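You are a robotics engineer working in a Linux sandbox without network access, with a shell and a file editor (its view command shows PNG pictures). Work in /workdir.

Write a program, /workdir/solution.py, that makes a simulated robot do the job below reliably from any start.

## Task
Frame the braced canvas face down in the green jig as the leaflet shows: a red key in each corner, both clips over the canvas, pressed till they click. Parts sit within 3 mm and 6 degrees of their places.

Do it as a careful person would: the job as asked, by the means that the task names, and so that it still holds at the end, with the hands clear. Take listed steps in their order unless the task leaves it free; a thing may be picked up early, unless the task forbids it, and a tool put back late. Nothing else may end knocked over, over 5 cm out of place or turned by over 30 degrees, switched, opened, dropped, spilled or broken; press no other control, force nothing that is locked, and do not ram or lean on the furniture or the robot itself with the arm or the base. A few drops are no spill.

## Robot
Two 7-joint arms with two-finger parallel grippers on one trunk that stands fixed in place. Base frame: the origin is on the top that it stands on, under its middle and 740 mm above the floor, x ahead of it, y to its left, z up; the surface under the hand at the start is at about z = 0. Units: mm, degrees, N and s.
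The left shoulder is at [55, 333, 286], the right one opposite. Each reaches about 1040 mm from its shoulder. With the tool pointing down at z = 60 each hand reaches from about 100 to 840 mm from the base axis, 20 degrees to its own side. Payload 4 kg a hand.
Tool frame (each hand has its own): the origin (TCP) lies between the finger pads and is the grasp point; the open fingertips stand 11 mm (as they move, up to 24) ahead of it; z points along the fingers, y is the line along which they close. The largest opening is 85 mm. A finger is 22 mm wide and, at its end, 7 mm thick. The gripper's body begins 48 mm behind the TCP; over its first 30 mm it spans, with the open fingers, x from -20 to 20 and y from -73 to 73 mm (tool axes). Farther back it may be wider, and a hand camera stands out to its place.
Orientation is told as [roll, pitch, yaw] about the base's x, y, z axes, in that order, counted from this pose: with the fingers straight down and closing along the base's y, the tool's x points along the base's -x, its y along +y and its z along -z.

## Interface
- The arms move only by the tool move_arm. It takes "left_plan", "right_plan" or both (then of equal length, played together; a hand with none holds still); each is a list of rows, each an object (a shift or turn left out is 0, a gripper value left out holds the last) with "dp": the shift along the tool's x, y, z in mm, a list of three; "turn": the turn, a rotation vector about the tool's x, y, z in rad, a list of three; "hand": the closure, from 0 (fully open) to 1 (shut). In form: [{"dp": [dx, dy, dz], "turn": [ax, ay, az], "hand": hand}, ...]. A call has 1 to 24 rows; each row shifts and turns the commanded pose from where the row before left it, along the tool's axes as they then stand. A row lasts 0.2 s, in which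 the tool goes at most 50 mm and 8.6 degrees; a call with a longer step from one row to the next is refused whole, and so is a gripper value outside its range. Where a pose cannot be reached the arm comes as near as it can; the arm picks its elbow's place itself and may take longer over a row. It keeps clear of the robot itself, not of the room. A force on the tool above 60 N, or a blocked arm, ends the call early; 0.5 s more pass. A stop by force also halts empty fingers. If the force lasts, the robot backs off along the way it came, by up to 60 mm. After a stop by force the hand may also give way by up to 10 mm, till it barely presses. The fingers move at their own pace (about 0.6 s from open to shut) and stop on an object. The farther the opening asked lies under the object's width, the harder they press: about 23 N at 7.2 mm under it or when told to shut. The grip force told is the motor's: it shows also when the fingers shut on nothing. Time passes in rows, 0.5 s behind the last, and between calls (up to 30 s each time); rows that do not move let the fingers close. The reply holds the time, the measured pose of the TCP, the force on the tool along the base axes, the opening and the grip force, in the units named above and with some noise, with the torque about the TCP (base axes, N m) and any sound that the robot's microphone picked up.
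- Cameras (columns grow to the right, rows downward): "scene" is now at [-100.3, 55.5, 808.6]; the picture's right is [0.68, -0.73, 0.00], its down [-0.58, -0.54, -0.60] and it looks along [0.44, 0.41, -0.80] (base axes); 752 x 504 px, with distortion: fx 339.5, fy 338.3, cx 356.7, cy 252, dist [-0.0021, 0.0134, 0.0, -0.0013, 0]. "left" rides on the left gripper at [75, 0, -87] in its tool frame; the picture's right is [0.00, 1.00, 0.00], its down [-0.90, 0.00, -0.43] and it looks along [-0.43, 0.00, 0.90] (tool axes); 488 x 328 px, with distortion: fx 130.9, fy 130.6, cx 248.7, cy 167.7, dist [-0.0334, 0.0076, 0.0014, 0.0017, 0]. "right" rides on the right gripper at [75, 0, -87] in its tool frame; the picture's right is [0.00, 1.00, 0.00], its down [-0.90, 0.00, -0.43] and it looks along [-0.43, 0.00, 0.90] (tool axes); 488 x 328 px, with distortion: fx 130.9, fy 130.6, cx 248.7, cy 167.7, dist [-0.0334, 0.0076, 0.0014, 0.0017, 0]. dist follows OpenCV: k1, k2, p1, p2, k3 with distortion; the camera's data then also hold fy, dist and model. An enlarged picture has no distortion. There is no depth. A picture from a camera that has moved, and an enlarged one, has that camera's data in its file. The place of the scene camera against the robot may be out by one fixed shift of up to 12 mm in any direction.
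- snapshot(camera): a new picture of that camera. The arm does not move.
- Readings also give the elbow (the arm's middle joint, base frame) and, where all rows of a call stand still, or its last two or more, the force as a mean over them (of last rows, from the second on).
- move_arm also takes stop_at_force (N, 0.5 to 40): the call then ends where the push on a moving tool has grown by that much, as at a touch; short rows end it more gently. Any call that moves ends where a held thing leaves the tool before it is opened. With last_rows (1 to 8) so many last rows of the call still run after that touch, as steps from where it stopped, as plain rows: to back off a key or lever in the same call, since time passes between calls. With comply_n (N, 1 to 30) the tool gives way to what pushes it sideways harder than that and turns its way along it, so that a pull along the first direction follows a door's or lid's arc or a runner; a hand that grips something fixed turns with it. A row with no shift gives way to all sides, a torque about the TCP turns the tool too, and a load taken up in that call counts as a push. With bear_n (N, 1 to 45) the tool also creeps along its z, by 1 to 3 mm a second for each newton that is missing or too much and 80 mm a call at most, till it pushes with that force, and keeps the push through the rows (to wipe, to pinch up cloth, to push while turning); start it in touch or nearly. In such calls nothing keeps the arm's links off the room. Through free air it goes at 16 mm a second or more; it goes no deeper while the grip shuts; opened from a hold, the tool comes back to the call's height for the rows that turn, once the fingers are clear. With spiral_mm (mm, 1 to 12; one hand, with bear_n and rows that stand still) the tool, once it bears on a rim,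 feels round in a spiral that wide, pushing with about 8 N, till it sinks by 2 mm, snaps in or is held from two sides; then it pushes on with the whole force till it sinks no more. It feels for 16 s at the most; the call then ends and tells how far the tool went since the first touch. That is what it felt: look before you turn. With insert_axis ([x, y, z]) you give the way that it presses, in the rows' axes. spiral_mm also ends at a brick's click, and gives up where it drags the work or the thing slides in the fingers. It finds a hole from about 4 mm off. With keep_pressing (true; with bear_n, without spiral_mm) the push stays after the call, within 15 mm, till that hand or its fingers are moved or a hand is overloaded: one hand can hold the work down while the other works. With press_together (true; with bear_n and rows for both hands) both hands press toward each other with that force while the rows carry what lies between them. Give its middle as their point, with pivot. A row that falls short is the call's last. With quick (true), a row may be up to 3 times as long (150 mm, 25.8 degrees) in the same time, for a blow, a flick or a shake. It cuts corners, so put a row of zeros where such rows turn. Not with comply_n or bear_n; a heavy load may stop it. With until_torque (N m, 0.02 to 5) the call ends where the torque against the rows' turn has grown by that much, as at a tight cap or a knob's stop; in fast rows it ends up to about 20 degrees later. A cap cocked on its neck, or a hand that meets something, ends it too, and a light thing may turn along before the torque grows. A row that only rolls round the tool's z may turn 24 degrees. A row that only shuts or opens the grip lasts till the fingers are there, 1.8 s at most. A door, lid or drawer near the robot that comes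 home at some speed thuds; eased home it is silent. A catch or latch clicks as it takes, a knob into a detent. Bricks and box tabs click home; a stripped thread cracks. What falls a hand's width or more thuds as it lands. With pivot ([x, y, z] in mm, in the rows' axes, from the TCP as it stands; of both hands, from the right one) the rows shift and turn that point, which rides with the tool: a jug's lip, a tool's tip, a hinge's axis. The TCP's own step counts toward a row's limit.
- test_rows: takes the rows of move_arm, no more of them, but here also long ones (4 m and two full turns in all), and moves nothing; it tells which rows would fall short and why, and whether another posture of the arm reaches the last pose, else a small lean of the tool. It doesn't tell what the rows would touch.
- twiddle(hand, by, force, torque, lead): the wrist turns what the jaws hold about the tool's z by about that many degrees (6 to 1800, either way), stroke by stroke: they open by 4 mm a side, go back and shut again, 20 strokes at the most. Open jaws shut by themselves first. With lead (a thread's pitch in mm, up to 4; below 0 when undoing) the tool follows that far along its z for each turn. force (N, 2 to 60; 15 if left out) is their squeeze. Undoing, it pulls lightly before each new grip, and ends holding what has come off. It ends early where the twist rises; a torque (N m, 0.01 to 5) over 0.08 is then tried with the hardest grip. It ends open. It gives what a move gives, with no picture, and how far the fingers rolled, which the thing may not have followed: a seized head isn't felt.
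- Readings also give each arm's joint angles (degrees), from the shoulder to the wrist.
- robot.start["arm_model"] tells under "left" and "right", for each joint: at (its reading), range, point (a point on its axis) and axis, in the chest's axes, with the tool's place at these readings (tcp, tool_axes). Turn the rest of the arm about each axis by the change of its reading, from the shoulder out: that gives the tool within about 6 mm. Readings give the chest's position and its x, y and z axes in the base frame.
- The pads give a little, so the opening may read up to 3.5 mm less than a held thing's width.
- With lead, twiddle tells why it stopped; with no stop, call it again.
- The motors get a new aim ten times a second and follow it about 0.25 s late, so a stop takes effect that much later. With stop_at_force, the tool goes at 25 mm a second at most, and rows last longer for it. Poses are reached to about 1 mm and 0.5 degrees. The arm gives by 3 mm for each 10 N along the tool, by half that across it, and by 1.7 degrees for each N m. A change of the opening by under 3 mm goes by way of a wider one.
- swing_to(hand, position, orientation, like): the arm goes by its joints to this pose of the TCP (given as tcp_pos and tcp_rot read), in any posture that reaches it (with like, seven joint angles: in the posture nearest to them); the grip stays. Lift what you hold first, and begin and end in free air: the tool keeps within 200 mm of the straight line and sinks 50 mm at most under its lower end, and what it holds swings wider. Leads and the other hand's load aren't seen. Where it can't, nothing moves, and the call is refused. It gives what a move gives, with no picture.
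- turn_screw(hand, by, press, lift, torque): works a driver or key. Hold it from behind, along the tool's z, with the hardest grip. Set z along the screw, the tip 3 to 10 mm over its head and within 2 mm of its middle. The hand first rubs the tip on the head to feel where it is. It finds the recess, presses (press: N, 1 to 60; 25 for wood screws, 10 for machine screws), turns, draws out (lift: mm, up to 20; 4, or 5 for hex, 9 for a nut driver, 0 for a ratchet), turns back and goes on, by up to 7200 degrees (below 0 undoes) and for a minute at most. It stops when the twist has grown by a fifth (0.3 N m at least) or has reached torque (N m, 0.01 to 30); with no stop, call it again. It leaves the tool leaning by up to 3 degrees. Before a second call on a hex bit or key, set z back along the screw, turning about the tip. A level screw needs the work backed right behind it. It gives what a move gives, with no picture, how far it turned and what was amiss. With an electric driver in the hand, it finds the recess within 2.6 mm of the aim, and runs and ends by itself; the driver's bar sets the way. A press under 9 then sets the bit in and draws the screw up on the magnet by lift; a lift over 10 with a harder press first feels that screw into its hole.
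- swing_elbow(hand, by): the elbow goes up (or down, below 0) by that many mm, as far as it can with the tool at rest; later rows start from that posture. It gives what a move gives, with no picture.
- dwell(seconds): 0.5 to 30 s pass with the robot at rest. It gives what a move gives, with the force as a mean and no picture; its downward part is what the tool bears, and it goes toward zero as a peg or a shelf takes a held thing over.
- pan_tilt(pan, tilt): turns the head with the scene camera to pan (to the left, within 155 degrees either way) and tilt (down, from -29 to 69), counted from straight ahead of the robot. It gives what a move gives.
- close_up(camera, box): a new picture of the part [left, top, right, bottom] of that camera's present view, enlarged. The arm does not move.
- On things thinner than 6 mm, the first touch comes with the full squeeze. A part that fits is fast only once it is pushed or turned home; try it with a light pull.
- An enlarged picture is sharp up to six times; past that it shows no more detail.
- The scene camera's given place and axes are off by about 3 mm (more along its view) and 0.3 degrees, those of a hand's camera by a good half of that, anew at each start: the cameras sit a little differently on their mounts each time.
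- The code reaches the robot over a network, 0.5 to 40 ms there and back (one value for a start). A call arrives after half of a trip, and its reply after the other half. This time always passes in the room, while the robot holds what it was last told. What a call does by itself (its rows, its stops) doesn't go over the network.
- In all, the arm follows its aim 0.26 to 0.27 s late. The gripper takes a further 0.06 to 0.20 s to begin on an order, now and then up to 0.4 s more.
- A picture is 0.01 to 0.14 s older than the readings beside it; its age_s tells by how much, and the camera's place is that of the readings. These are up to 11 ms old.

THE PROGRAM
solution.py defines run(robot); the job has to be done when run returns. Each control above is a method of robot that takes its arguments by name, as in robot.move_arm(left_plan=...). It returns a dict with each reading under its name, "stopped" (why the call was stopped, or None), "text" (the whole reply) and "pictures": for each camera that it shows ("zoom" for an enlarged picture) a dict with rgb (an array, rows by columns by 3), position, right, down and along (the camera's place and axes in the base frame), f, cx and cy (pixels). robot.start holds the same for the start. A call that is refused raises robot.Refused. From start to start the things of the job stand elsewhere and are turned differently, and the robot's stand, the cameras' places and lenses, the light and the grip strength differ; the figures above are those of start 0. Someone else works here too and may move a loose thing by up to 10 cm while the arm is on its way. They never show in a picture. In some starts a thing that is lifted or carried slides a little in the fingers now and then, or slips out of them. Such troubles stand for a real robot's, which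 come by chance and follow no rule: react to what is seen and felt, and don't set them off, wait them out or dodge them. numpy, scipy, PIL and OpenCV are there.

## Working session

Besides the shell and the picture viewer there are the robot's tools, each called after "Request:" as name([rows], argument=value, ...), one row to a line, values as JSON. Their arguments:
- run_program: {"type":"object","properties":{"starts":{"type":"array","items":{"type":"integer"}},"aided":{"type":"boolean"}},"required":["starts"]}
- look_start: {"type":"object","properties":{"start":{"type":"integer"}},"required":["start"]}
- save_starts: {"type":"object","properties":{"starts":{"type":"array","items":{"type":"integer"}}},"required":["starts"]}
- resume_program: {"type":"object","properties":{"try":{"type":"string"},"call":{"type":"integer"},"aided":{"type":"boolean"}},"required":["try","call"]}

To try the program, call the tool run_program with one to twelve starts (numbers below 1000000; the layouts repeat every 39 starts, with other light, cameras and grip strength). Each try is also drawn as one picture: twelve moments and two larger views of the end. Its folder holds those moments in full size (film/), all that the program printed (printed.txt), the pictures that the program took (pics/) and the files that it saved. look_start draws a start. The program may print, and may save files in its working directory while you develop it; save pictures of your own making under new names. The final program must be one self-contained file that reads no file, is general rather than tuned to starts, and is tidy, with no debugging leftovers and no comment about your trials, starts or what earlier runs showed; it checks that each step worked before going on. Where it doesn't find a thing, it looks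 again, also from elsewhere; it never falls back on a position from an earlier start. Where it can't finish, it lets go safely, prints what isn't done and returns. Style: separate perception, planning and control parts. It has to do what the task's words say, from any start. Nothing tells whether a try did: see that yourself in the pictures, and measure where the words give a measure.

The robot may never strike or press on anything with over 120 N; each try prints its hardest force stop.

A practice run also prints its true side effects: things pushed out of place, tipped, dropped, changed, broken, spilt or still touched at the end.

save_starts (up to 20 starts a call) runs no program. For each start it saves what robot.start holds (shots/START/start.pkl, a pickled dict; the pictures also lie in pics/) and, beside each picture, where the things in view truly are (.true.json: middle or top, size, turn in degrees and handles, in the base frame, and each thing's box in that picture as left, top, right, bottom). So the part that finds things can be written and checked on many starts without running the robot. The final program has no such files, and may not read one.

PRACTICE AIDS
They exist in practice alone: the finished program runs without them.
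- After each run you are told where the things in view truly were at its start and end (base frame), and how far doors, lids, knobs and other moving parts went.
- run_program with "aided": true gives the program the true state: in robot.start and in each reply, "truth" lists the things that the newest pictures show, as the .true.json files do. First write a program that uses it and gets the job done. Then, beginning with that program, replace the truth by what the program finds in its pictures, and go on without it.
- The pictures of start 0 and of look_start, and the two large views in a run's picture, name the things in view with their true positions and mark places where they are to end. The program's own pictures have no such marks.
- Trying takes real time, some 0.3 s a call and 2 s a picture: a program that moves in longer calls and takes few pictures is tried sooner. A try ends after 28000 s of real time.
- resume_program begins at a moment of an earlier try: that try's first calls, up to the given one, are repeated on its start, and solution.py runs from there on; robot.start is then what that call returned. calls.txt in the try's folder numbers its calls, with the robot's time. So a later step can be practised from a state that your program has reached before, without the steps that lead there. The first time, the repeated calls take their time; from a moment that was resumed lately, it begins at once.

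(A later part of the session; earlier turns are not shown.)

```bash
cd /workdir; cat src/60_planning.py
```

```text
# ======================================================================================
# Planning, part 2: free postures, and routes between them
# ======================================================================================

HOVER = 75.0            # how high over the table a part's underside is carried
LINK_SLACK, HAND_SLACK = 20.0, 6.0
SIGHT_LINE = unit(np.array([0, -0.2, 1]))      # in a hand camera's axes: clear of the fingers


@dataclass
class Load:
    """A part in the fingers."""
    part: Part
    grasp: "Grasp"
    in_tool: np.ndarray     # the part's pose in the tool frame, as last measured
    goal: "Goal"
    tries: int = 2          # how often it may still be offered to a place before it has to be taken anew


class Space:
    """The room that one arm has, with its fingers at an opening and with what they hold."""

    def __init__(self, world, chain, other_arm, opening=50.0, load=None):
        self.chain, self.load = chain, load
        self.furniture = world.furniture()
        self.bodies = Balls.joined([MAST, other_arm])
        self.floor = world.height() + 8
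        self.in_tool = finger_balls(opening)
        if load:
            points = np.vstack([solid.points(30) for solid in load.part.shape.solids_at(load.in_tool)])
            self.in_tool = np.vstack([self.in_tool, np.c_[points, np.zeros(len(points))]])

    def clearance(self, postures, at_work=False):
        """How much room each posture has to spare; at work, the fingers may go down among the things."""
        centres, radii = self.chain.balls(postures, self.in_tool)
        room = np.min([body.distance(centres) for body in self.furniture + [self.bodies]], 0)
        room[:, FOREARM:] = np.minimum(room[:, FOREARM:], self.chain.column().distance(centres[:, FOREARM:]))
        upper_arm = norm(centres[:, HAND:, None] - centres[:, None, :ELBOW]) - radii[:ELBOW]
        room[:, HAND:] = np.minimum(room[:, HAND:], upper_arm.min(2))
        room -= np.where(np.arange(len(radii)) < HAND, LINK_SLACK, HAND_SLACK)
        aloft = np.s_[:, :PALM if at_work else None]
        room[aloft] = np.minimum(room[aloft], centres[aloft][..., 2] - self.floor)
        return (room - radii)[:, SHOULDER:].min(1)

    def strain(self, postures, room):
        """A cost for being cramped, near a joint's limit or stretched out."""
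        to_limit = np.minimum(postures - self.chain.low, self.chain.high - postures).min(1)
        return (np.maximum(1 - room / 25, 0) + np.maximum(1 - to_limit / (10 * DEG), 0)
                + 2 * np.maximum(1 - postures[:, 3] / (35 * DEG), 0) + 0.4 * np.abs(postures[:, [2, 4]]).max(1))

    def stances(self, pose, lift=0.0):
        """Free postures `lift` above a tool pose, from which the tool can go straight down to it; their costs."""
        above = self.chain.postures(shifted(pose, lift * UP))
        if not len(above):
            return above, np.zeros(0)
        down, miss = self.chain.settle(above, pose)
        room = np.minimum(self.clearance(above, True), self.clearance(down, True))
        good = (room > 0) & (miss < 1) & self.chain.within_range(down, 3 * DEG)
        return above[good], np.maximum(self.strain(above, room), self.strain(down, room))[good]

    def upright(self, tools):
        """Where the top of the load, or the back of the empty hand, points."""
        return tools[:, :3, :3] @ (self.load.in_tool[:3, 2] if self.load else -UP)

    def passable(self, start, end, gently):
        """Whether the joints can go evenly from one posture to the other; gently is level and low."""
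        path = np.linspace(start, end, int(np.abs(end - start).max() / (2.5 * DEG)) + 3)
        tools = self.chain.tools(path)
        places = tools[:, :3, 3]
        chord = places[-1] - places[0]
        share = ((places - places[0]) @ chord / max(chord @ chord, 1)).clip(0, 1)
        heights, lean = places[:, 2], np.arccos(self.upright(tools)[:, 2].clip(-1, 1))
        if norm(places - places[0] - share[:, None] * chord).max() > 160 or heights.min() < min(heights[[0, -1]]) - 35:
            return False
        if gently and (heights.max() > max(heights[[0, -1]]) + 30 or lean.max() > max(lean[[0, -1]]) + 12 * DEG):
            return False
        room = self.clearance(path)
        leaving = [room[i] + 0.15 * norm(places - places[i]) for i in (0, -1)]
        return np.all(room > np.minimum(np.min(leaving, 0), 0) - 3)

    def waypoints(self, start, end, count, gently, random):
        """Free postures scattered about the way between two others, many of them upright."""
        share, spread = random.uniform(0.05, 0.95, (count, 1)), random.uniform(0, 0.8, (count, 1)) ** 2
        scattered = start + share * (end - start) + spread * random.normal(size=(count, 7))
        tools = self.chain.tools(scattered)
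        up = self.upright(tools)
        righting = unit(np.cross(up, UP)) * np.arccos(up[:, 2:].clip(-1, 1))
        tools[:, :3, :3] = Rotation.from_rotvec(righting).as_matrix() @ tools[:, :3, :3]
        heights = self.chain.tools(np.array([start, end]))[:, 2, 3]
        tools[:, 2, 3] = np.interp(share[:, 0], (0, 1), heights) + (20 if gently else 350) * random.uniform(size=count) ** 3
        postures, miss = self.chain.settle(scattered, tools, 6)
        postures = np.vstack([postures[miss < 30], scattered[:0 if gently else count // 2]])
        return postures[self.chain.within_range(postures, 4 * DEG) & (self.clearance(postures) > 0)]

    def route(self, start, end, random, detour=False):
        """The postures to swing through, the last of them `end`; None if there is no way."""
        for gently, count in ((bool(self.load), 120), (bool(self.load), 300), (False, 300)):
            if not detour and self.passable(start, end, gently):
                return [end]
            nodes = np.vstack([start, end, self.waypoints(start, end, count, gently, random)])
            lengths, free = cdist(nodes, nodes, "chebyshev") + 0.1 * cdist(nodes, nodes) + 0.3, set()
            lengths[0, 1] = lengths[1, 0] = np.inf
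            for _ in range(500):
                _, onward = dijkstra(lengths, indices=1, return_predecessors=True)
                if onward[0] < 0:
                    break
                way = [0]
                while way[-1] != 1:
                    way.append(onward[way[-1]])
                for leg in set(zip(way, way[1:])) - free:
                    if self.passable(*nodes[list(leg)], gently):
                        free.add(leg)
                    else:
                        lengths[leg] = lengths[leg[::-1]] = np.inf
                if free.issuperset(zip(way, way[1:])):
                    return list(nodes[way[1:]])
        return None


def travel(starts, ends):
    """The cost of going from each of some postures to each of some others."""
    return 0.4 * cdist(np.atleast_2d(starts), np.atleast_2d(ends), "chebyshev")


def resting_posture(world, chain, other_chain):
    """Upright, with the hand high up and turned away from the other arm as far as the walls allow."""
    outward = -np.sign(chain.shoulder[1])
    postures = np.array([(outward * swing, -8, 0, 62, 0, 100, 0) for swing in (40, 25, 10, -5, -20, -35, -50)]) * DEG
    room = Space(world, chain, other_chain.column()).clearance(postures)
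    return postures[np.argmax(np.minimum(room, 30))]


# ======================================================================================
# Planning, part 3: grasps, transfers and places to look from
# ======================================================================================

@dataclass
class Grip:
    """How a kind of part is taken."""
    lows: tuple         # heights of the fingertips over the part's underside, the best first
    top: float          # up to where the pads touch it
    ways: list          # (turn of the hand against the part in degrees, width between the pads, cost)
    offsets: list       # (along the pads, cost)
    sparing: float = 0  # how far over its place the fingers stay, where it sinks in deeper than they can


def either_way(*offsets):
    return [(0, 0)] + [(sign * offset, cost) for offset, cost in offsets for sign in (-1, 1)]


MOULDING_GRIP = Grip((10.0, BOARD_TOP + 3), MOULDING_HEIGHT, [(yaw, MOULDING_WIDTH, 0) for yaw in (0, 180)],
                     either_way((22, 0.8), (44, 2.3)))
GRIPS = {"long moulding": MOULDING_GRIP, "short moulding": MOULDING_GRIP,
         "key": Grip((4.8,), KEY_HEIGHT, [(yaw, 2 * KEY[0], 0) for yaw in (-90, 90)]
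                     + [(yaw, 2 * KEY[1], 2.5) for yaw in (0, 180)], [(0, 0)], POCKET_DEPTH),
         "canvas": Grip((5.0,), CANVAS_HEIGHT, [(yaw, BRACE_WIDTH, 0) for yaw in (-90, 90)], either_way((15, 0.5))),
         "clip": Grip((5.5,), CLIP_HEIGHT, [(yaw - 90, 2 * CLIP_RADIUS, abs(yaw) / 120)
                                            for yaw in range(-150, 181, 30)], [(0, 0)])}
LEANS = (0, 12, -12, 24, -24, 36, -36, 48, 60)      # above 0 the camera is on the upper side
FINGER_MARGIN = 2.5
RELEASE_PLAY = 8.0      # how much wider than the part the fingers open to let go of it


@dataclass(eq=False)
class Grasp:
    tool: np.ndarray    # the tool's pose in the part's frame
    width: float        # of the part between the pads; 0 if the closed fingers only press on it
    opening: float      # on the way down
    cost: float


@dataclass(eq=False)
class Goal:
    pose: np.ndarray
    place: int = None   # None for a free spot on the table


@dataclass
class Transfer:
    cost: float
    side: str
    part: Part
    grasp: Grasp
    posture: np.ndarray     # hovering over the part
    goal: Goal


def pads_over(turned, opening, low, top):
    """The tool pose whose pads reach down to `low`, with what they cover below `top` about the z axis."""
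    x, z = np.meshgrid(np.linspace(-PAD_HALF_WIDTH, PAD_HALF_WIDTH, 23), fingertip(opening) - np.arange(PAD_LENGTH))
    pad = apply(turned, np.c_[x.ravel(), np.zeros(x.size), z.ravel()])
    rise = low - pad[:, 2].min()
    x, y, _ = pad[pad[:, 2] + rise <= top].mean(0)
    return shifted(turned, (-x, -y, rise))


def leaning(yaw, lean):
    """The hand, turned about the vertical and leaning about its closing line, in degrees."""
    return flat(0, 0, 0, yaw * DEG) @ TOOL_DOWN @ rigid(turn=(0, lean * DEG, 0))


@lru_cache(maxsize=None)
def grasps(kind):
    """All grasps of a kind of part, the best first."""
    grip, found = GRIPS[kind], []
    for (yaw, width, way_cost), (offset, offset_cost), low, lean in itertools.product(
            grip.ways, grip.offsets, grip.lows, LEANS):
        tool = shifted(pads_over(leaning(yaw, lean), width, low, grip.top), offset * flat(0, 0, 0, yaw * DEG)[:3, 0])
        cost = way_cost + offset_cost + (abs(lean) / 15) ** 1.5 + (low - grip.lows[0]) / 2
        found += [Grasp(tool, width, width + 18, cost), Grasp(tool, width, width + 9, cost + 0.5)]
    return sorted(found, key=lambda grasp: grasp.cost)


@lru_cache(maxsize=None)
def touches(kind):
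    """Ways to set the closed fingers on top of a part, a little above it; beside the pin, if it has one."""
    height = GRIPS[kind].top + FINGER_MARGIN + 0.5
    spots = (-25, 25) if kind == "long moulding" else (0,)
    found = [Grasp(shifted(pads_over(leaning(yaw, lean), 0, height, height + 0.5), (x, 0, 0)), 0, 0, abs(lean) / 12)
             for x, yaw, lean in itertools.product(spots, range(0, 360, 30), LEANS)]
    return sorted(found, key=lambda grasp: grasp.cost)


@lru_cache(maxsize=None)
def gripper_skin(opening):
    return np.vstack([solid.points(5) for solid in gripper_solids(opening)])


def finger_room(tool, opening, solids):
    """The least distance from the gripper to the solids."""
    points = apply(tool, gripper_skin(opening))
    points = points[points[:, 2] < FRAME_TOP + CLIP_HEIGHT + 10]
    return min([solid.distance(points).min(initial=np.inf) for solid in solids], default=np.inf)


def held_pose(part, grasp, tool):
    """A part's pose in the tool frame once the pads have squared it up and centred it."""
    x, _, z = apply(inverse(tool), place_of(part.pose))
    pose = inverse(grasp.tool)
    pose[[0, 2], 3] = x, z
    return pose


def lift_from(pose):
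    return max(HOVER - pose[2, 3], 45.0)


class Planner:
    """Chooses what an arm is to do. While one arm works, the other is at rest."""

    def __init__(self, world, chains):
        self.world, self.chains = world, chains
        self.random = np.random.default_rng(0)

    def other_chain(self, side):
        return next(chain for name, chain in self.chains.items() if name != side)

    def rest(self, side):
        return resting_posture(self.world, self.chains[side], self.other_chain(side))

    def space(self, side):
        other = self.other_chain(side)
        return Space(self.world, self.chains[side], other.body(resting_posture(self.world, other, self.chains[side])))

    def places(self, kind):
        turns = np.arange(0, 2 * np.pi, SHAPES[kind].period)
        return [Goal(self.world.seat(kind, place) @ flat(0, 0, 0, turn), place)
                for place in self.world.open_places(kind) for turn in turns]

    def fingers_fit(self, part, pose, tool, opening):
        """Whether the open fingers would have room around the part, if it lay at the pose."""
        solids = self.world.things(part, place_of(pose @ tool), 110) + part.shape.solids_at(pose)
        return finger_room(pose @ tool, opening, solids) > FINGER_MARGIN

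    def stances(self, space, part, pose, tool, opening, sparing=0.0):
        postures, costs = space.stances(pose @ tool, lift_from(pose))
        fit = len(postures) and self.fingers_fit(part, shifted(pose, sparing * UP), tool, opening)
        return (postures, costs) if fit else (postures[:0], costs[:0])

    def deliveries(self, space, part, grasp, goals):
        """(goal, postures over it, their costs) for the goals that a part can be brought to in a grasp."""
        options = [(goal, *self.stances(space, part, goal.pose, grasp.tool, grasp.width + RELEASE_PLAY,
                                        0 if goal.place is None else GRIPS[part.kind].sparing)) for goal in goals]
        return [option for option in options if len(option[1])]

    def direct(self, parts, goals, starts, choices, limit=np.inf):
        """The cheapest way to take one of the parts to one of the goals, in one of the grasps to choose from.

        `starts` holds, for each arm that may do it, its posture and the cost of calling on it.
        """
        best, spaces = None, {side: self.space(side) for side in starts}
        for grasp, side in itertools.product(choices, starts) if goals else ():
            if grasp.cost > min(limit, best.grasp.cost + 1.2 if best else np.inf):
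                break
            posture, first_cost = starts[side]
            picks = [(part, *self.stances(spaces[side], part, part.pose, grasp.tool, grasp.opening)) for part in parts]
            picks = [pick for pick in picks if len(pick[1])]
            puts = self.deliveries(spaces[side], picks[0][0], grasp, goals) if picks else []
            for (part, hovers, costs), (goal, overs, put_costs) in itertools.product(picks, puts):
                totals = (first_cost + grasp.cost + part.setbacks + costs + travel(posture, hovers)[0]
                          + (travel(hovers, overs) + put_costs).min(1))
                if best is None or totals.min() < best.cost:
                    best = Transfer(totals.min(), side, part, grasp, hovers[totals.argmin()], goal)
        return best

    def room_for(self, part, poses, outline):
        """For each pose of a part on the table, the room between an outline of it and all else."""
        world = self.world
        outlines = (outline * [1, 1, 0] + 5 * UP) @ poses[:, :3, :3].transpose(0, 2, 1) + poses[:, None, :3, 3]
        room = [body.distance(outlines) for body in world.things(part) + world.furniture() + self.fixtures()]
        return np.min(room + [apply(inverse(world.jig), outlines)[..., 1] - world.front - 20], 0).min(1)

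    def free_spots(self, part):
        """Poses on the table with room around them for the part and the fingers."""
        world = self.world
        spots = itertools.product(np.arange(world.left + 100, OWN_RIGHT - part.shape.radius, 40),
                                  np.arange(world.front + 80, world.back - 100, 40),
                                  np.arange(0, part.shape.period, np.pi / 4))
        poses = np.array([world.jig @ flat(x, y, 0, yaw) for x, y, yaw in spots])
        fingers = at_height(circle(grasps(part.kind)[0].opening / 2 + 12, corners=8), 0)
        outline = np.vstack([solid.points(25) for solid in part.shape.solids] + [fingers])
        return poses[self.room_for(part, poses, outline) > 12]

    def drag_goals(self, part):
        """Spots that a part can be drawn to without touching anything, and at which it can be taken."""
        spaces = [self.space(side) for side in self.chains]
        for reach in (30, 55, 90):
            found = []
            for shift in at_height(circle(reach, corners=16), 0):
                way = np.array([shifted(part.pose, share * shift) for share in np.linspace(0, 1, 7)])
                room = self.room_for(part, way, part.shape.skin)
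                if room.min() > min(room[0], 4) - 0.5 and room[-1] > 15 and any(
                        len(self.stances(space, part, way[-1], grasp.tool, grasp.opening + 10)[0])
                        for grasp in grasps(part.kind)[:40] for space in spaces):
                    found.append((room[-1], Goal(way[-1])))
            if found:
                return [goal for _, goal in sorted(found, key=lambda option: -option[0])[:2]]
        return []

    def finishers(self, part, places, count=4):
        """The best (grasp, side) in which a part can be set into one of the places."""
        spaces = {side: self.space(side) for side in self.chains}
        return list(itertools.islice(((grasp, side) for grasp, side in itertools.product(grasps(part.kind), spaces)
                                      if self.deliveries(spaces[side], part, grasp, places)), count))

    def staging_goals(self, part, first, finishers, count=8):
        """Free spots in reach of the first arm at which the part can be taken in a finishing grasp."""
        spaces = {side: self.space(side) for side in self.chains}

        def awkwardness(pose):
            sides = {first, finishers[0][1]}
            return (max(abs(norm(pose[:2, 3] - self.chains[side].shoulder[:2]) - 460) for side in sides)
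                    + 0.15 * norm(place_of(pose) - place_of(self.world.jig)))
        spots = sorted(self.free_spots(part), key=awkwardness)[:200]
        good = (Goal(pose) for pose in spots if any(
            len(self.stances(spaces[side], part, pose, grasp.tool, grasp.opening)[0]) for grasp, side in finishers))
        return list(itertools.islice(good, count))

    def transfer(self, kind, starts):
        """What to do next with a kind of part: take it into the jig, take it to a handier spot, or draw it free."""
        def cheapest(options):
            return min(filter(None, options), key=lambda option: option.cost, default=None)

        parts, places, choices = self.world.loose(kind), self.places(kind), grasps(kind)
        finishers = self.finishers(parts[0], places)
        if not finishers:
            return None
        return (self.direct(parts, places, starts, choices, max(4.0, finishers[-1][0].cost + 0.1))
                or cheapest(self.direct([part], self.staging_goals(part, side, finishers), {side: starts[side]}, choices)
                            for part, side in itertools.product(parts, starts))
                or self.direct(parts, places, starts, choices)
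                or cheapest(self.direct([part], self.drag_goals(part), starts, touches(kind)) for part in parts))

    def goals_for(self, side, load):
        """Lists of goals for a held part, the most wanted first."""
        part = load.part
        places = self.places(part.kind)
        if load.goal:
            yield [goal for goal in [load.goal] if load.tries or goal.place is None]
            yield places if load.tries else []
        finishers = self.finishers(part, places)
        yield self.staging_goals(part, side, finishers, 20) if finishers else []
        yield [Goal(pose) for pose in self.random.permutation(self.free_spots(part))[:150]]

    def delivery(self, side, load, posture):
        """Where to bring a held part, and the posture over that goal; None if there is nowhere."""
        for goals in self.goals_for(side, load):
            options = [(cost, goal, over)
                       for goal, overs, costs in self.deliveries(self.space(side), load.part, load.grasp, goals)
                       for over, cost in zip(overs, costs + travel(posture, overs)[0])]
            if options:
                return min(options, key=lambda option: option[0])[1:]
        return None

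    def fixtures(self):
        return self.world.leaflet_solids() + [STAND] + [chain.column() for chain in self.chains.values()]

    def lookouts(self, side, points, distance, posture):
        """(cost, posture, yaw) from which a hand's camera looks at the points, the cheapest first."""
        space, points, found = self.space(side), np.atleast_2d(points), []
        for yaw, lean in itertools.product(range(-180, 180, 30), (0, 20, -20, -35)):
            tool = leaning(yaw, lean)
            tool = shifted(tool, points.mean(0) - apply(tool @ CAMERA_MOUNT, distance * SIGHT_LINE))
            postures, costs = space.stances(tool)
            free = space.clearance(postures) > 0 if len(postures) else []
            if any(free):
                costs = costs[free] + travel(posture, postures[free])[0]
                best, eye = postures[free][costs.argmin()], place_of(tool @ CAMERA_MOUNT)
                bodies = self.fixtures() + [space.bodies, space.chain.body(best, with_hand=False)]
                hidden = np.any([body.hides(points + 5 * UP, eye) for body in bodies], 0).mean()
                found += [(costs.min() + abs(lean) / 30 + 8 * hidden, best, yaw * DEG)] if hidden < 0.8 else []
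        return sorted(found, key=lambda lookout: lookout[0])
```

```bash
cd /workdir; cat src/70_control.py src/75_eyes.py
```

```text
# ======================================================================================
# Control, part 1: the arms
# ======================================================================================

ROWS_PER_CALL = 24
ROW_TURN = 7 * DEG


class Blocked(Trouble):
    """The arm met something that it should not have."""


class NoWay(Trouble):
    """There is no way to a posture, or the robot would not go it."""


class Rig:
    """The robot, with its latest readings."""

    def __init__(self, robot):
        self.robot = robot
        self.reading = robot.start
        self.arms = [Arm(self, side) for side in ("left", "right")]

    def call(self, control, **arguments):
        try:
            reply = getattr(self.robot, control)(**arguments)
        except self.robot.Refused as refusal:
            raise NoWay(f"{control} was refused: {refusal}") from None
        if "left_tcp_pos" in reply:
            self.reading = reply
        return reply

    def arm(self, side):
        return next(arm for arm in self.arms if arm.side == side)

    def other(self, arm):
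        return self.arms[arm is self.arms[0]]


class Arm:
    """Moves one arm, and keeps track of the pose that it was last told to hold."""

    def __init__(self, rig, side):
        self.rig, self.side = rig, side
        self.chain = Chain(rig.reading["arm_model"][side], rig.reading["chest position"])
        self.aim = self.pose
        self.load = None
        self.heard_click = False

    def read(self, name):
        return self.rig.reading[f"{self.side}_{name}"]

    @property
    def pose(self):
        return tool_pose(self.read("tcp_pos"), self.read("tcp_rot"))

    @property
    def posture(self):
        return np.array(self.read("joint angles")) * DEG

    @property
    def opening(self):
        return float(np.clip(self.read("grip_width"), 0, FULL_OPENING))

    def body(self, with_hand=True):
        return self.chain.body(self.posture, self.opening, with_hand)

    def holds(self):
        return self.opening > 5

    def tool_for(self, pose):
        """The tool pose that gives the held part this pose."""
        return pose @ inverse(self.load.in_tool)

    def swing(self, posture, pose=None):
        """Goes by the joints, which also ends more exactly than rows do."""
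        pose = self.chain.tools(posture)[0] if pose is None else pose
        reply = self.rig.call("swing_to", hand=self.side, position=place_of(pose).tolist(),
                              orientation=roll_pitch_yaw(pose), like=(posture / DEG).tolist())
        self.aim = self.pose if reply["stopped"] else pose
        if reply["stopped"]:
            raise Blocked(reply["stopped"])

    def follow(self, route):
        for posture in route:
            self.swing(posture)

    def trim(self, pose):
        """Goes the last few millimetres to a pose as exactly as the arm can."""
        for _ in range(2):
            self.swing(self.chain.settle(self.posture[None], pose)[0][0], pose)
            distance, angle = gap_between(self.pose, pose)
            if distance < 0.6 and angle < 0.3 * DEG:
                break

    def play(self, rows, **options):
        reply = self.rig.call("move_arm", **{f"{self.side}_plan": rows}, **options)
        self.heard_click |= bool(re.search(r"heard:.*(snap|click)", reply["text"]))
        return reply["stopped"]

    def line(self, pose, step=20.0, touch=None, rest=1, **options):
        """Goes straight to the pose, or till it pushes with `touch` newtons; tells whether it touched."""
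        start, change = self.aim, inverse(self.aim) @ pose
        shift, turn = place_of(change), turn_of(change)
        count = int(np.ceil(max(norm(shift) / step, norm(turn) / ROW_TURN, 1)))
        rows = [{"dp": (shift @ rigid(turn=turn * i / count)[:3, :3] / count).tolist(), "turn": (turn / count).tolist()}
                for i in range(count)] + [{}] * rest
        options.update({"stop_at_force": touch} if touch else {})
        for first in range(0, len(rows), ROWS_PER_CALL):
            stopped = self.play(rows[first:first + ROWS_PER_CALL], **options)
            if stopped and "as much as was asked" in stopped:
                share = apply(inverse(start), place_of(self.pose)) @ shift / max(shift @ shift, 1e-6)
                self.aim = start @ rigid(share * shift, np.clip(share, 0, 1) * turn)
                return True
            if stopped:
                self.aim = self.pose
                raise Blocked(stopped)
        self.aim = pose
        return False

    def rise(self, by, step=15.0):
        self.line(shifted(self.aim, by * UP), step)

    def open_to(self, width):
        if abs(self.opening - width) > 1.5:
            self.play([{"hand": float(np.clip(1 - width / FULL_OPENING, 0, 1))}])

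    def grip(self):
        self.play([{"hand": 1.0}, {}])
        return self.opening


# ======================================================================================
# Control, part 2: the cameras
# ======================================================================================

SCAN_DETAIL = 1.0       # pixels per mm when searching


class Camera:
    """Takes enlarged pictures, which have no distortion."""

    fewest = 1      # how many points of the table a picture has to be of use for

    def __init__(self, rig, world, name):
        self.rig, self.world, self.name = rig, world, name
        self.lens = rig.robot.start["pictures"][name]
        self.size = np.array(np.shape(self.lens["rgb"])[1::-1])
        self.correction = np.eye(4)

    def outlook(self):
        """What the camera would show now, without taking a picture."""
        return View(self.lens, self.pose(), self.robot_in_view() + self.world.leaflet_solids())

    def zoom(self, centre=(0, 0), times=1.0):
        half = (self.size - 0.02) / (2 * np.clip(times, 1, 6))
        centre = np.clip(centre, half + 0.005, self.size - half - 0.005)
        reply = self.rig.call("close_up", camera=self.name, box=np.r_[centre - half, centre + half].tolist())
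        picture = reply["pictures"]["zoom"]
        self.note(camera_pose(picture))
        return View(picture, self.pose(), self.outlook().occluders)

    def look(self, spots):
        """Pictures, as large as can be, of those of the round spots (point, radius) that are in sight."""
        outlook, views = self.outlook(), []
        for point, radius in spots:
            ring = at_height(circle(radius, corners=12), 0)
            core = point + np.vstack([0.6 * ring, 0.2 * ring])
            if outlook.sees(core, 3).mean() > 0.15 and not any(view.contains(view.project(core)).all() for view in views):
                pixels = outlook.project(point + ring)
                views.append(self.zoom((pixels.min(0) + pixels.max(0)) / 2, (self.size / np.ptp(pixels, axis=0)).min()))
        return views

    def look_at(self, shape, pose, margin=0.0):
        return self.look([(apply(pose, point), radius + margin) for point, radius in shape.details])

    def scan(self, points):
        """Pictures that cover those of the points which the camera sees well, and which points these are."""
        outlook, views = self.outlook(), []
        pixels, times = outlook.project(points), SCAN_DETAIL / outlook.pixels_per_mm(points)
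        seen = outlook.sees(points, 4) & (times < 6) & (unit(outlook.eye - points)[:, 2] > 0.5)
        pending = np.flatnonzero(seen)
        while len(pending):
            reach = 0.46 * self.size / np.maximum(times[pending], 1)[:, None]
            first = pixels[pending[np.argmax(norm(pixels[pending] - pixels[pending].mean(0)))]]
            centres = np.all(np.abs(pixels[pending] - first) <= reach, 1)
            inside = np.all(np.abs(pixels[pending[centres], None] - pixels[pending]) <= reach[centres, None], 2)
            best = inside.sum(1).argmax()
            if inside[best].sum() >= self.fewest:
                views.append(self.zoom(pixels[pending[centres][best]], times[pending[centres][best]]))
            else:
                seen[pending[inside[best]]] = False
            pending = pending[~inside[best]]
        return views, seen


class HeadCamera(Camera):
    PAN_AXIS = np.array([-160.0, 0.0])
    fewest = 6

    def __init__(self, rig, world):
        super().__init__(rig, world, "scene")
        self.told = camera_pose(self.lens)

    def pose(self):
        return self.correction @ self.told

    def note(self, told):
        self.told = told

    def robot_in_view(self):
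        return [Balls.joined([arm.body() for arm in self.rig.arms] + [STAND])]

    def turn(self, pan, tilt):
        """Turns the head, and gives its whole view from there."""
        self.rig.call("pan_tilt", pan=float(np.clip(pan, -150, 150)), tilt=float(np.clip(tilt, 20, 68.5)))
        return self.zoom()

    def face(self, point):
        x, y = point[:2] - self.PAN_AXIS
        return self.turn(np.arctan2(y, x) / DEG, np.arctan2(self.told[2, 3] - point[2], np.hypot(x, y) - 70) / DEG)


class HandCamera(Camera):
    def __init__(self, rig, world, arm):
        super().__init__(rig, world, arm.side)
        self.arm = arm
        self.offsets = []               # of the place that pictures tell from the one the readings give
        self.told = None
        self.calibrated = False

    def pose(self):
        if self.told and self.told[0] is self.rig.reading:
            return shifted(self.told[1], -np.median(self.offsets, 0)) @ self.correction
        return self.arm.pose @ CAMERA_MOUNT @ self.correction

    def note(self, told):
        if not self.told or self.told[0] is not self.rig.reading:
            self.offsets.append(place_of(told) - place_of(self.arm.pose @ CAMERA_MOUNT))
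        self.told = self.rig.reading, told

    def robot_in_view(self):
        solids = [solid.grown(1.0).moved(self.arm.pose) for solid in gripper_solids(round(self.arm.opening))]
        return solids + [Balls.joined([self.arm.body(False), self.rig.other(self.arm).body(), MAST])]
```

```bash
cd /workdir; cat src/77_mover.py
```

```text
# ======================================================================================
# Control, part 3: getting about, and keeping track of the table
# ======================================================================================

class Mover:
    """Takes one arm at a time where it is wanted, with the other one out of the way."""

    def __init__(self, rig, world):
        self.rig, self.world = rig, world
        self.planner = Planner(world, {arm.side: arm.chain for arm in rig.arms})
        self.resting = set()

    def starts(self):
        return {arm.side: (arm.posture, 1.0 if arm in self.resting else 0.0) for arm in self.rig.arms}

    def travel(self, arm, posture):
        self.resting.discard(arm)
        for tries_left in (2, 1, 0):
            space = Space(self.world, arm.chain, self.rig.other(arm).body(), arm.opening, arm.load)
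            route = space.route(arm.posture, posture, self.planner.random, detour=tries_left < 2)
            if route is None:
                raise NoWay(f"the {arm.side} arm finds no free way")
            try:
                return arm.follow(route)
            except NoWay:
                if not tries_left:
                    raise

    def rest(self, arm):
        if arm not in self.resting:
            self.travel(arm, self.planner.rest(arm.side))
            self.resting.add(arm)

    def go(self, arm, posture):
        self.rest(self.rig.other(arm))
        self.travel(arm, posture)

    def go_to_see(self, points, distance):
        """Brings the handier arm's camera before some points; gives that arm, or None if neither gets there."""
        options = [(first_cost + cost, side, lookout) for side, (posture, first_cost) in self.starts().items()
                   for cost, lookout, _ in self.planner.lookouts(side, points, distance, posture)[:2]]
        for _, side, posture in sorted(options, key=lambda option: option[0]):
            try:
                self.go(self.rig.arm(side), posture)
                return self.rig.arm(side)
            except NoWay:
                continue
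        return None


class Search:
    """One search of the table, till no part of some kinds is missing."""

    def __init__(self, world, kinds, points):
        self.world, self.kinds, self.points = world, kinds, points
        self.unseen = points
        self.views = []
        self.doubts = []        # (kind, pose) that a look from elsewhere has to settle
        self.settled = []

    def sweep(self, camera):
        """Looks at what the camera can see of the rest; tells whether the search is over."""
        views, seen = camera.scan(self.unseen)
        self.unseen = self.unseen[~seen]
        self.views += views
        for kind in SHAPES if views else ():
            looks = 0
            for pose in candidates(self.world, kind, self.views) if self.world.missing(kind) else ():
                if self.world.missing(kind) and looks < 6:
                    looks += self.identify(camera, kind, pose)
        return not any(self.world.missing(kind) for kind in self.kinds)

    def identify(self, camera, kind, pose):
        """Adds a candidate to the world if a closer look bears it out; tells whether that look was in vain."""
        def among(known):
            return any(name == kind and gap_between(pose, old)[0] < 12 for name, old in known)

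        shape = SHAPES[kind]
        others = self.world.things(near=place_of(pose), within=shape.radius + 40)
        first = self.world.has_room(shape, pose) and not among(self.settled) and suggested(kind, pose, self.views, others)
        if not first:
            return False
        pose, close = first.pose, []
        fit = recognise(kind, pose, self.views, others) if shape.radius > SMALL else None
        if fit is None and not (camera.name == "scene" and among(self.doubts)):
            close = camera.look_at(shape, pose, 10)
            fit = recognise(kind, pose, close, others)
            fit = fit if fit and has_colour(kind, fit.pose, close) else None
        if fit and self.world.has_room(shape, fit.pose):
            self.world.parts.append(Part(kind, fit.pose))
            return False
        if close and shape.radius < SMALL and (camera.name != "scene" or not suggested(kind, pose, close, others)):
            self.settled.append((kind, pose))
        elif not among(self.doubts) and (close or shape.radius > SMALL):
            self.doubts.append((kind, pose))
        return bool(close)

    def spots(self):
        """Crowds of points for a hand's camera to look at: what is in doubt and what is unseen, in turn."""
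        for turn in itertools.count():
            self.doubts = [(kind, pose) for kind, pose in self.doubts
                           if self.world.missing(kind) and self.world.has_room(SHAPES[kind], pose)]
            if self.doubts and (turn % 2 == 0 or not len(self.unseen)):
                kind, pose = self.doubts.pop(0)
                details = apply(pose, [point for point, _ in SHAPES[kind].details])
                self.unseen = np.vstack([self.unseen, self.points[cdist(self.points, details).min(1) < 60]])
                yield details
            elif not len(self.unseen):
                return
            else:
                crowd = self.unseen[self.world.thickest(self.unseen, 130)]
                yield crowd
                left = cdist(self.unseen, crowd).min(1) == 0
                if left.sum() > 0.8 * len(crowd):
                    self.unseen = self.unseen[~left]


class Watcher:
    """Finds and measures things, and keeps the world up to date."""

    def __init__(self, rig, world, mover):
        self.rig, self.world, self.mover = rig, world, mover
        self.head = HeadCamera(rig, world)
        self.cameras = {arm: HandCamera(rig, world, arm) for arm in rig.arms}

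    def survey_room(self):
        """Finds the jig, the leaflet and the borders of the table before any arm moves."""
        world, view = self.world, self.head.zoom()
        for pan in (0, 35, -35, None):
            guess = guess_jig(view)
            world.jig = find_jig(guess, self.head.look([(place_of(guess), JIG.radius)]))
            if world.jig is not None or pan is None:
                break
            view = self.head.turn(pan, 55)
        if world.jig is None:
            raise Trouble("the jig is not in sight")
        world.leaflet = find_leaflet(world.jig, view)
        if world.leaflet is None:
            view = self.head.face(apply(world.jig, (0, 200, 0)))
            world.leaflet = find_leaflet(world.jig, view)
        if world.leaflet is None:
            raise Trouble("the leaflet is not in sight, so the arms cannot keep clear of it")
        view.occluders += world.leaflet_solids()
        for name, heading, nearest, farthest, along in BORDERS:
            distance = find_border(world.jig, [view], heading, nearest, farthest, along)
            if distance is None:
                other = self.head.face(apply(world.jig @ flat(0, 0, 0, heading), (nearest, 0, 0)))
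                distance = find_border(world.jig, [view, other], heading, nearest, farthest, along) or nearest
            setattr(world, name, distance if name == "back" else -distance)

    def calibrate(self, arm):
        """Finds how a hand's camera sits on its mount by looking at the jig from three sides."""
        world, camera = self.world, self.cameras[arm]
        points = [apply(world.jig, np.multiply(point, (0.6, 0.6, 1))) for point, _ in JIG.details]
        point = min(points, key=lambda point: abs(norm(point[:2] - arm.chain.shoulder[:2]) - 470))
        others = [solid for part in world.parts for solid in part.solids()]
        views, yaws, pose = [], [], world.jig
        for _ in range(3):
            lookouts = [(posture, yaw) for _, posture, yaw in self.mover.planner.lookouts(arm.side, point, 205, arm.posture)
                        if all(abs(wrap(yaw - used)) > 80 * DEG for used in yaws)]
            if not lookouts:
                break
            self.mover.go(arm, lookouts[0][0])
            yaws.append(lookouts[0][1])
            if not views:
                pose = locate(JIG, pose, [camera.zoom(camera.size / 2, 1.6)], 28, 3 * DEG, others).pose
            views += camera.look_at(JIG, pose)
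        correction, fit = fit_mount(JIG, pose, views, others)
        if len(yaws) < 2 or fit.score < GOOD_FIT:
            raise Trouble(f"the {arm.side} hand's camera does not make out the jig")
        camera.correction = camera.correction @ correction
        if not any(camera.calibrated for camera in self.cameras.values()):
            change = fit.pose @ inverse(world.jig)
            world.move_all(change)
            self.head.correction = change
        camera.calibrated = True

    def search(self, kinds, points, by_head=True):
        """Looks over these points of the table, from the head and then from the hands; tells whether that did."""
        world = self.world
        search = Search(world, kinds, points[np.all([body.distance(points + 5 * UP) > 5
                                                     for body in self.mover.planner.fixtures()], 0)])
        if any(search.sweep(camera) for arm, camera in self.cameras.items() if camera.calibrated and arm.pose[2, 3] < 300):
            return True
        if by_head and len(search.unseen):
            self.head.face(search.unseen[world.thickest(search.unseen, 500)].mean(0))
            if search.sweep(self.head):
                return True
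            for arm in self.rig.arms:
                self.mover.rest(arm)
            outside = search.unseen
            for _ in range(3):
                if search.sweep(self.head):
                    return True
                outlook = self.head.outlook()
                outside = outside[~outlook.contains(outlook.project(outside), 4)]
                if len(outside) < 6:
                    break
                self.head.face(outside[world.thickest(outside, 500)].mean(0))
        self.calibrate_one()
        for spot in itertools.islice(search.spots(), 8 if by_head else 20):
            arm = self.mover.go_to_see(spot, 320)
            if arm and search.sweep(self.cameras[arm]):
                return True
        return False

    def calibrate_one(self):
        """The first hand's camera to be calibrated also tells where the jig is exactly."""
        if not any(camera.calibrated for camera in self.cameras.values()):
            self.calibrate(min(self.rig.arms, key=lambda arm: abs(norm(self.world.jig[:2, 3] - arm.chain.shoulder[:2]) - 430)))

    def find(self, kind, near=None):
        """Searches about the place where a part was lost, then the whole table, then all again from near by."""
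        points = self.world.table_points()
        return (near is not None and self.search([kind], points[norm(points[:, :2] - near[:2]) < 260])
                or self.search([kind], points) or self.search([kind], points, by_head=False))

    def measure(self, arm, part):
        """Measures a part from where the hand is; tells whether it is still there."""
        camera, reach = self.cameras[arm], 16.0 if part.rough else 6.0
        others = self.world.things(part, place_of(part.pose), part.shape.radius + 40)
        fit = recognise(part.kind, part.pose, camera.look_at(part.shape, part.pose, reach - 6), others, reach, whole=False)
        if fit:
            part.pose, part.rough = fit.pose, False
        return fit is not None

    def measure_load(self, arm):
        """Measures the part in the fingers, if it is in sight; tells whether nothing speaks against its pose."""
        load = arm.load
        views = self.cameras[arm].look_at(load.part.shape, arm.pose @ load.in_tool)
        if not views or not detail_scores(load.part.kind, Fit.judged(load.part.shape, arm.pose @ load.in_tool, views)):
            return True
        fit = fit_in_hand(load, arm.pose, views)
        if not is_sound(load.part.kind, fit, whole=False):
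            return False
        load.in_tool = inverse(arm.pose) @ fit.pose
        return True

    def sees_key(self, arm, key):
        """Whether both wings of a key show in its pockets."""
        views = self.cameras[arm].look_at(key.shape, key.pose)
        wings = [colour_at(apply(key.pose, at_height(circle(2, x, corners=6), KEY_HEIGHT)), views) for x in (-7, 7)]
        return all(colour is not None and colour[0] > 1.7 * colour[1] for colour in wings)

    def measure_frame(self, arm, corners=QUADRANTS):
        """Measures the mouldings in the jig at some corners; gives the pictures."""
        world, camera = self.world, self.cameras[arm]
        spots = [(apply(world.jig, (sx * (FRAME_HALF[0] - 20), sy * (FRAME_HALF[1] - 20), FRAME_TOP)), 40) for sx, sy in corners]
        views = camera.look(spots)
        held = arm.load.part.shape.solids_at(arm.pose @ arm.load.in_tool) if arm.load else []
        for part in world.fitted("long moulding", "short moulding"):
            fit = refine(part.shape, part.pose, views, world.things(part) + held, slack=(1.0, 1.0, 0.002))
            if fit.score > GOOD_FIT and detail_scores(part.kind, fit):
                part.pose = fit.pose
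        return views
```

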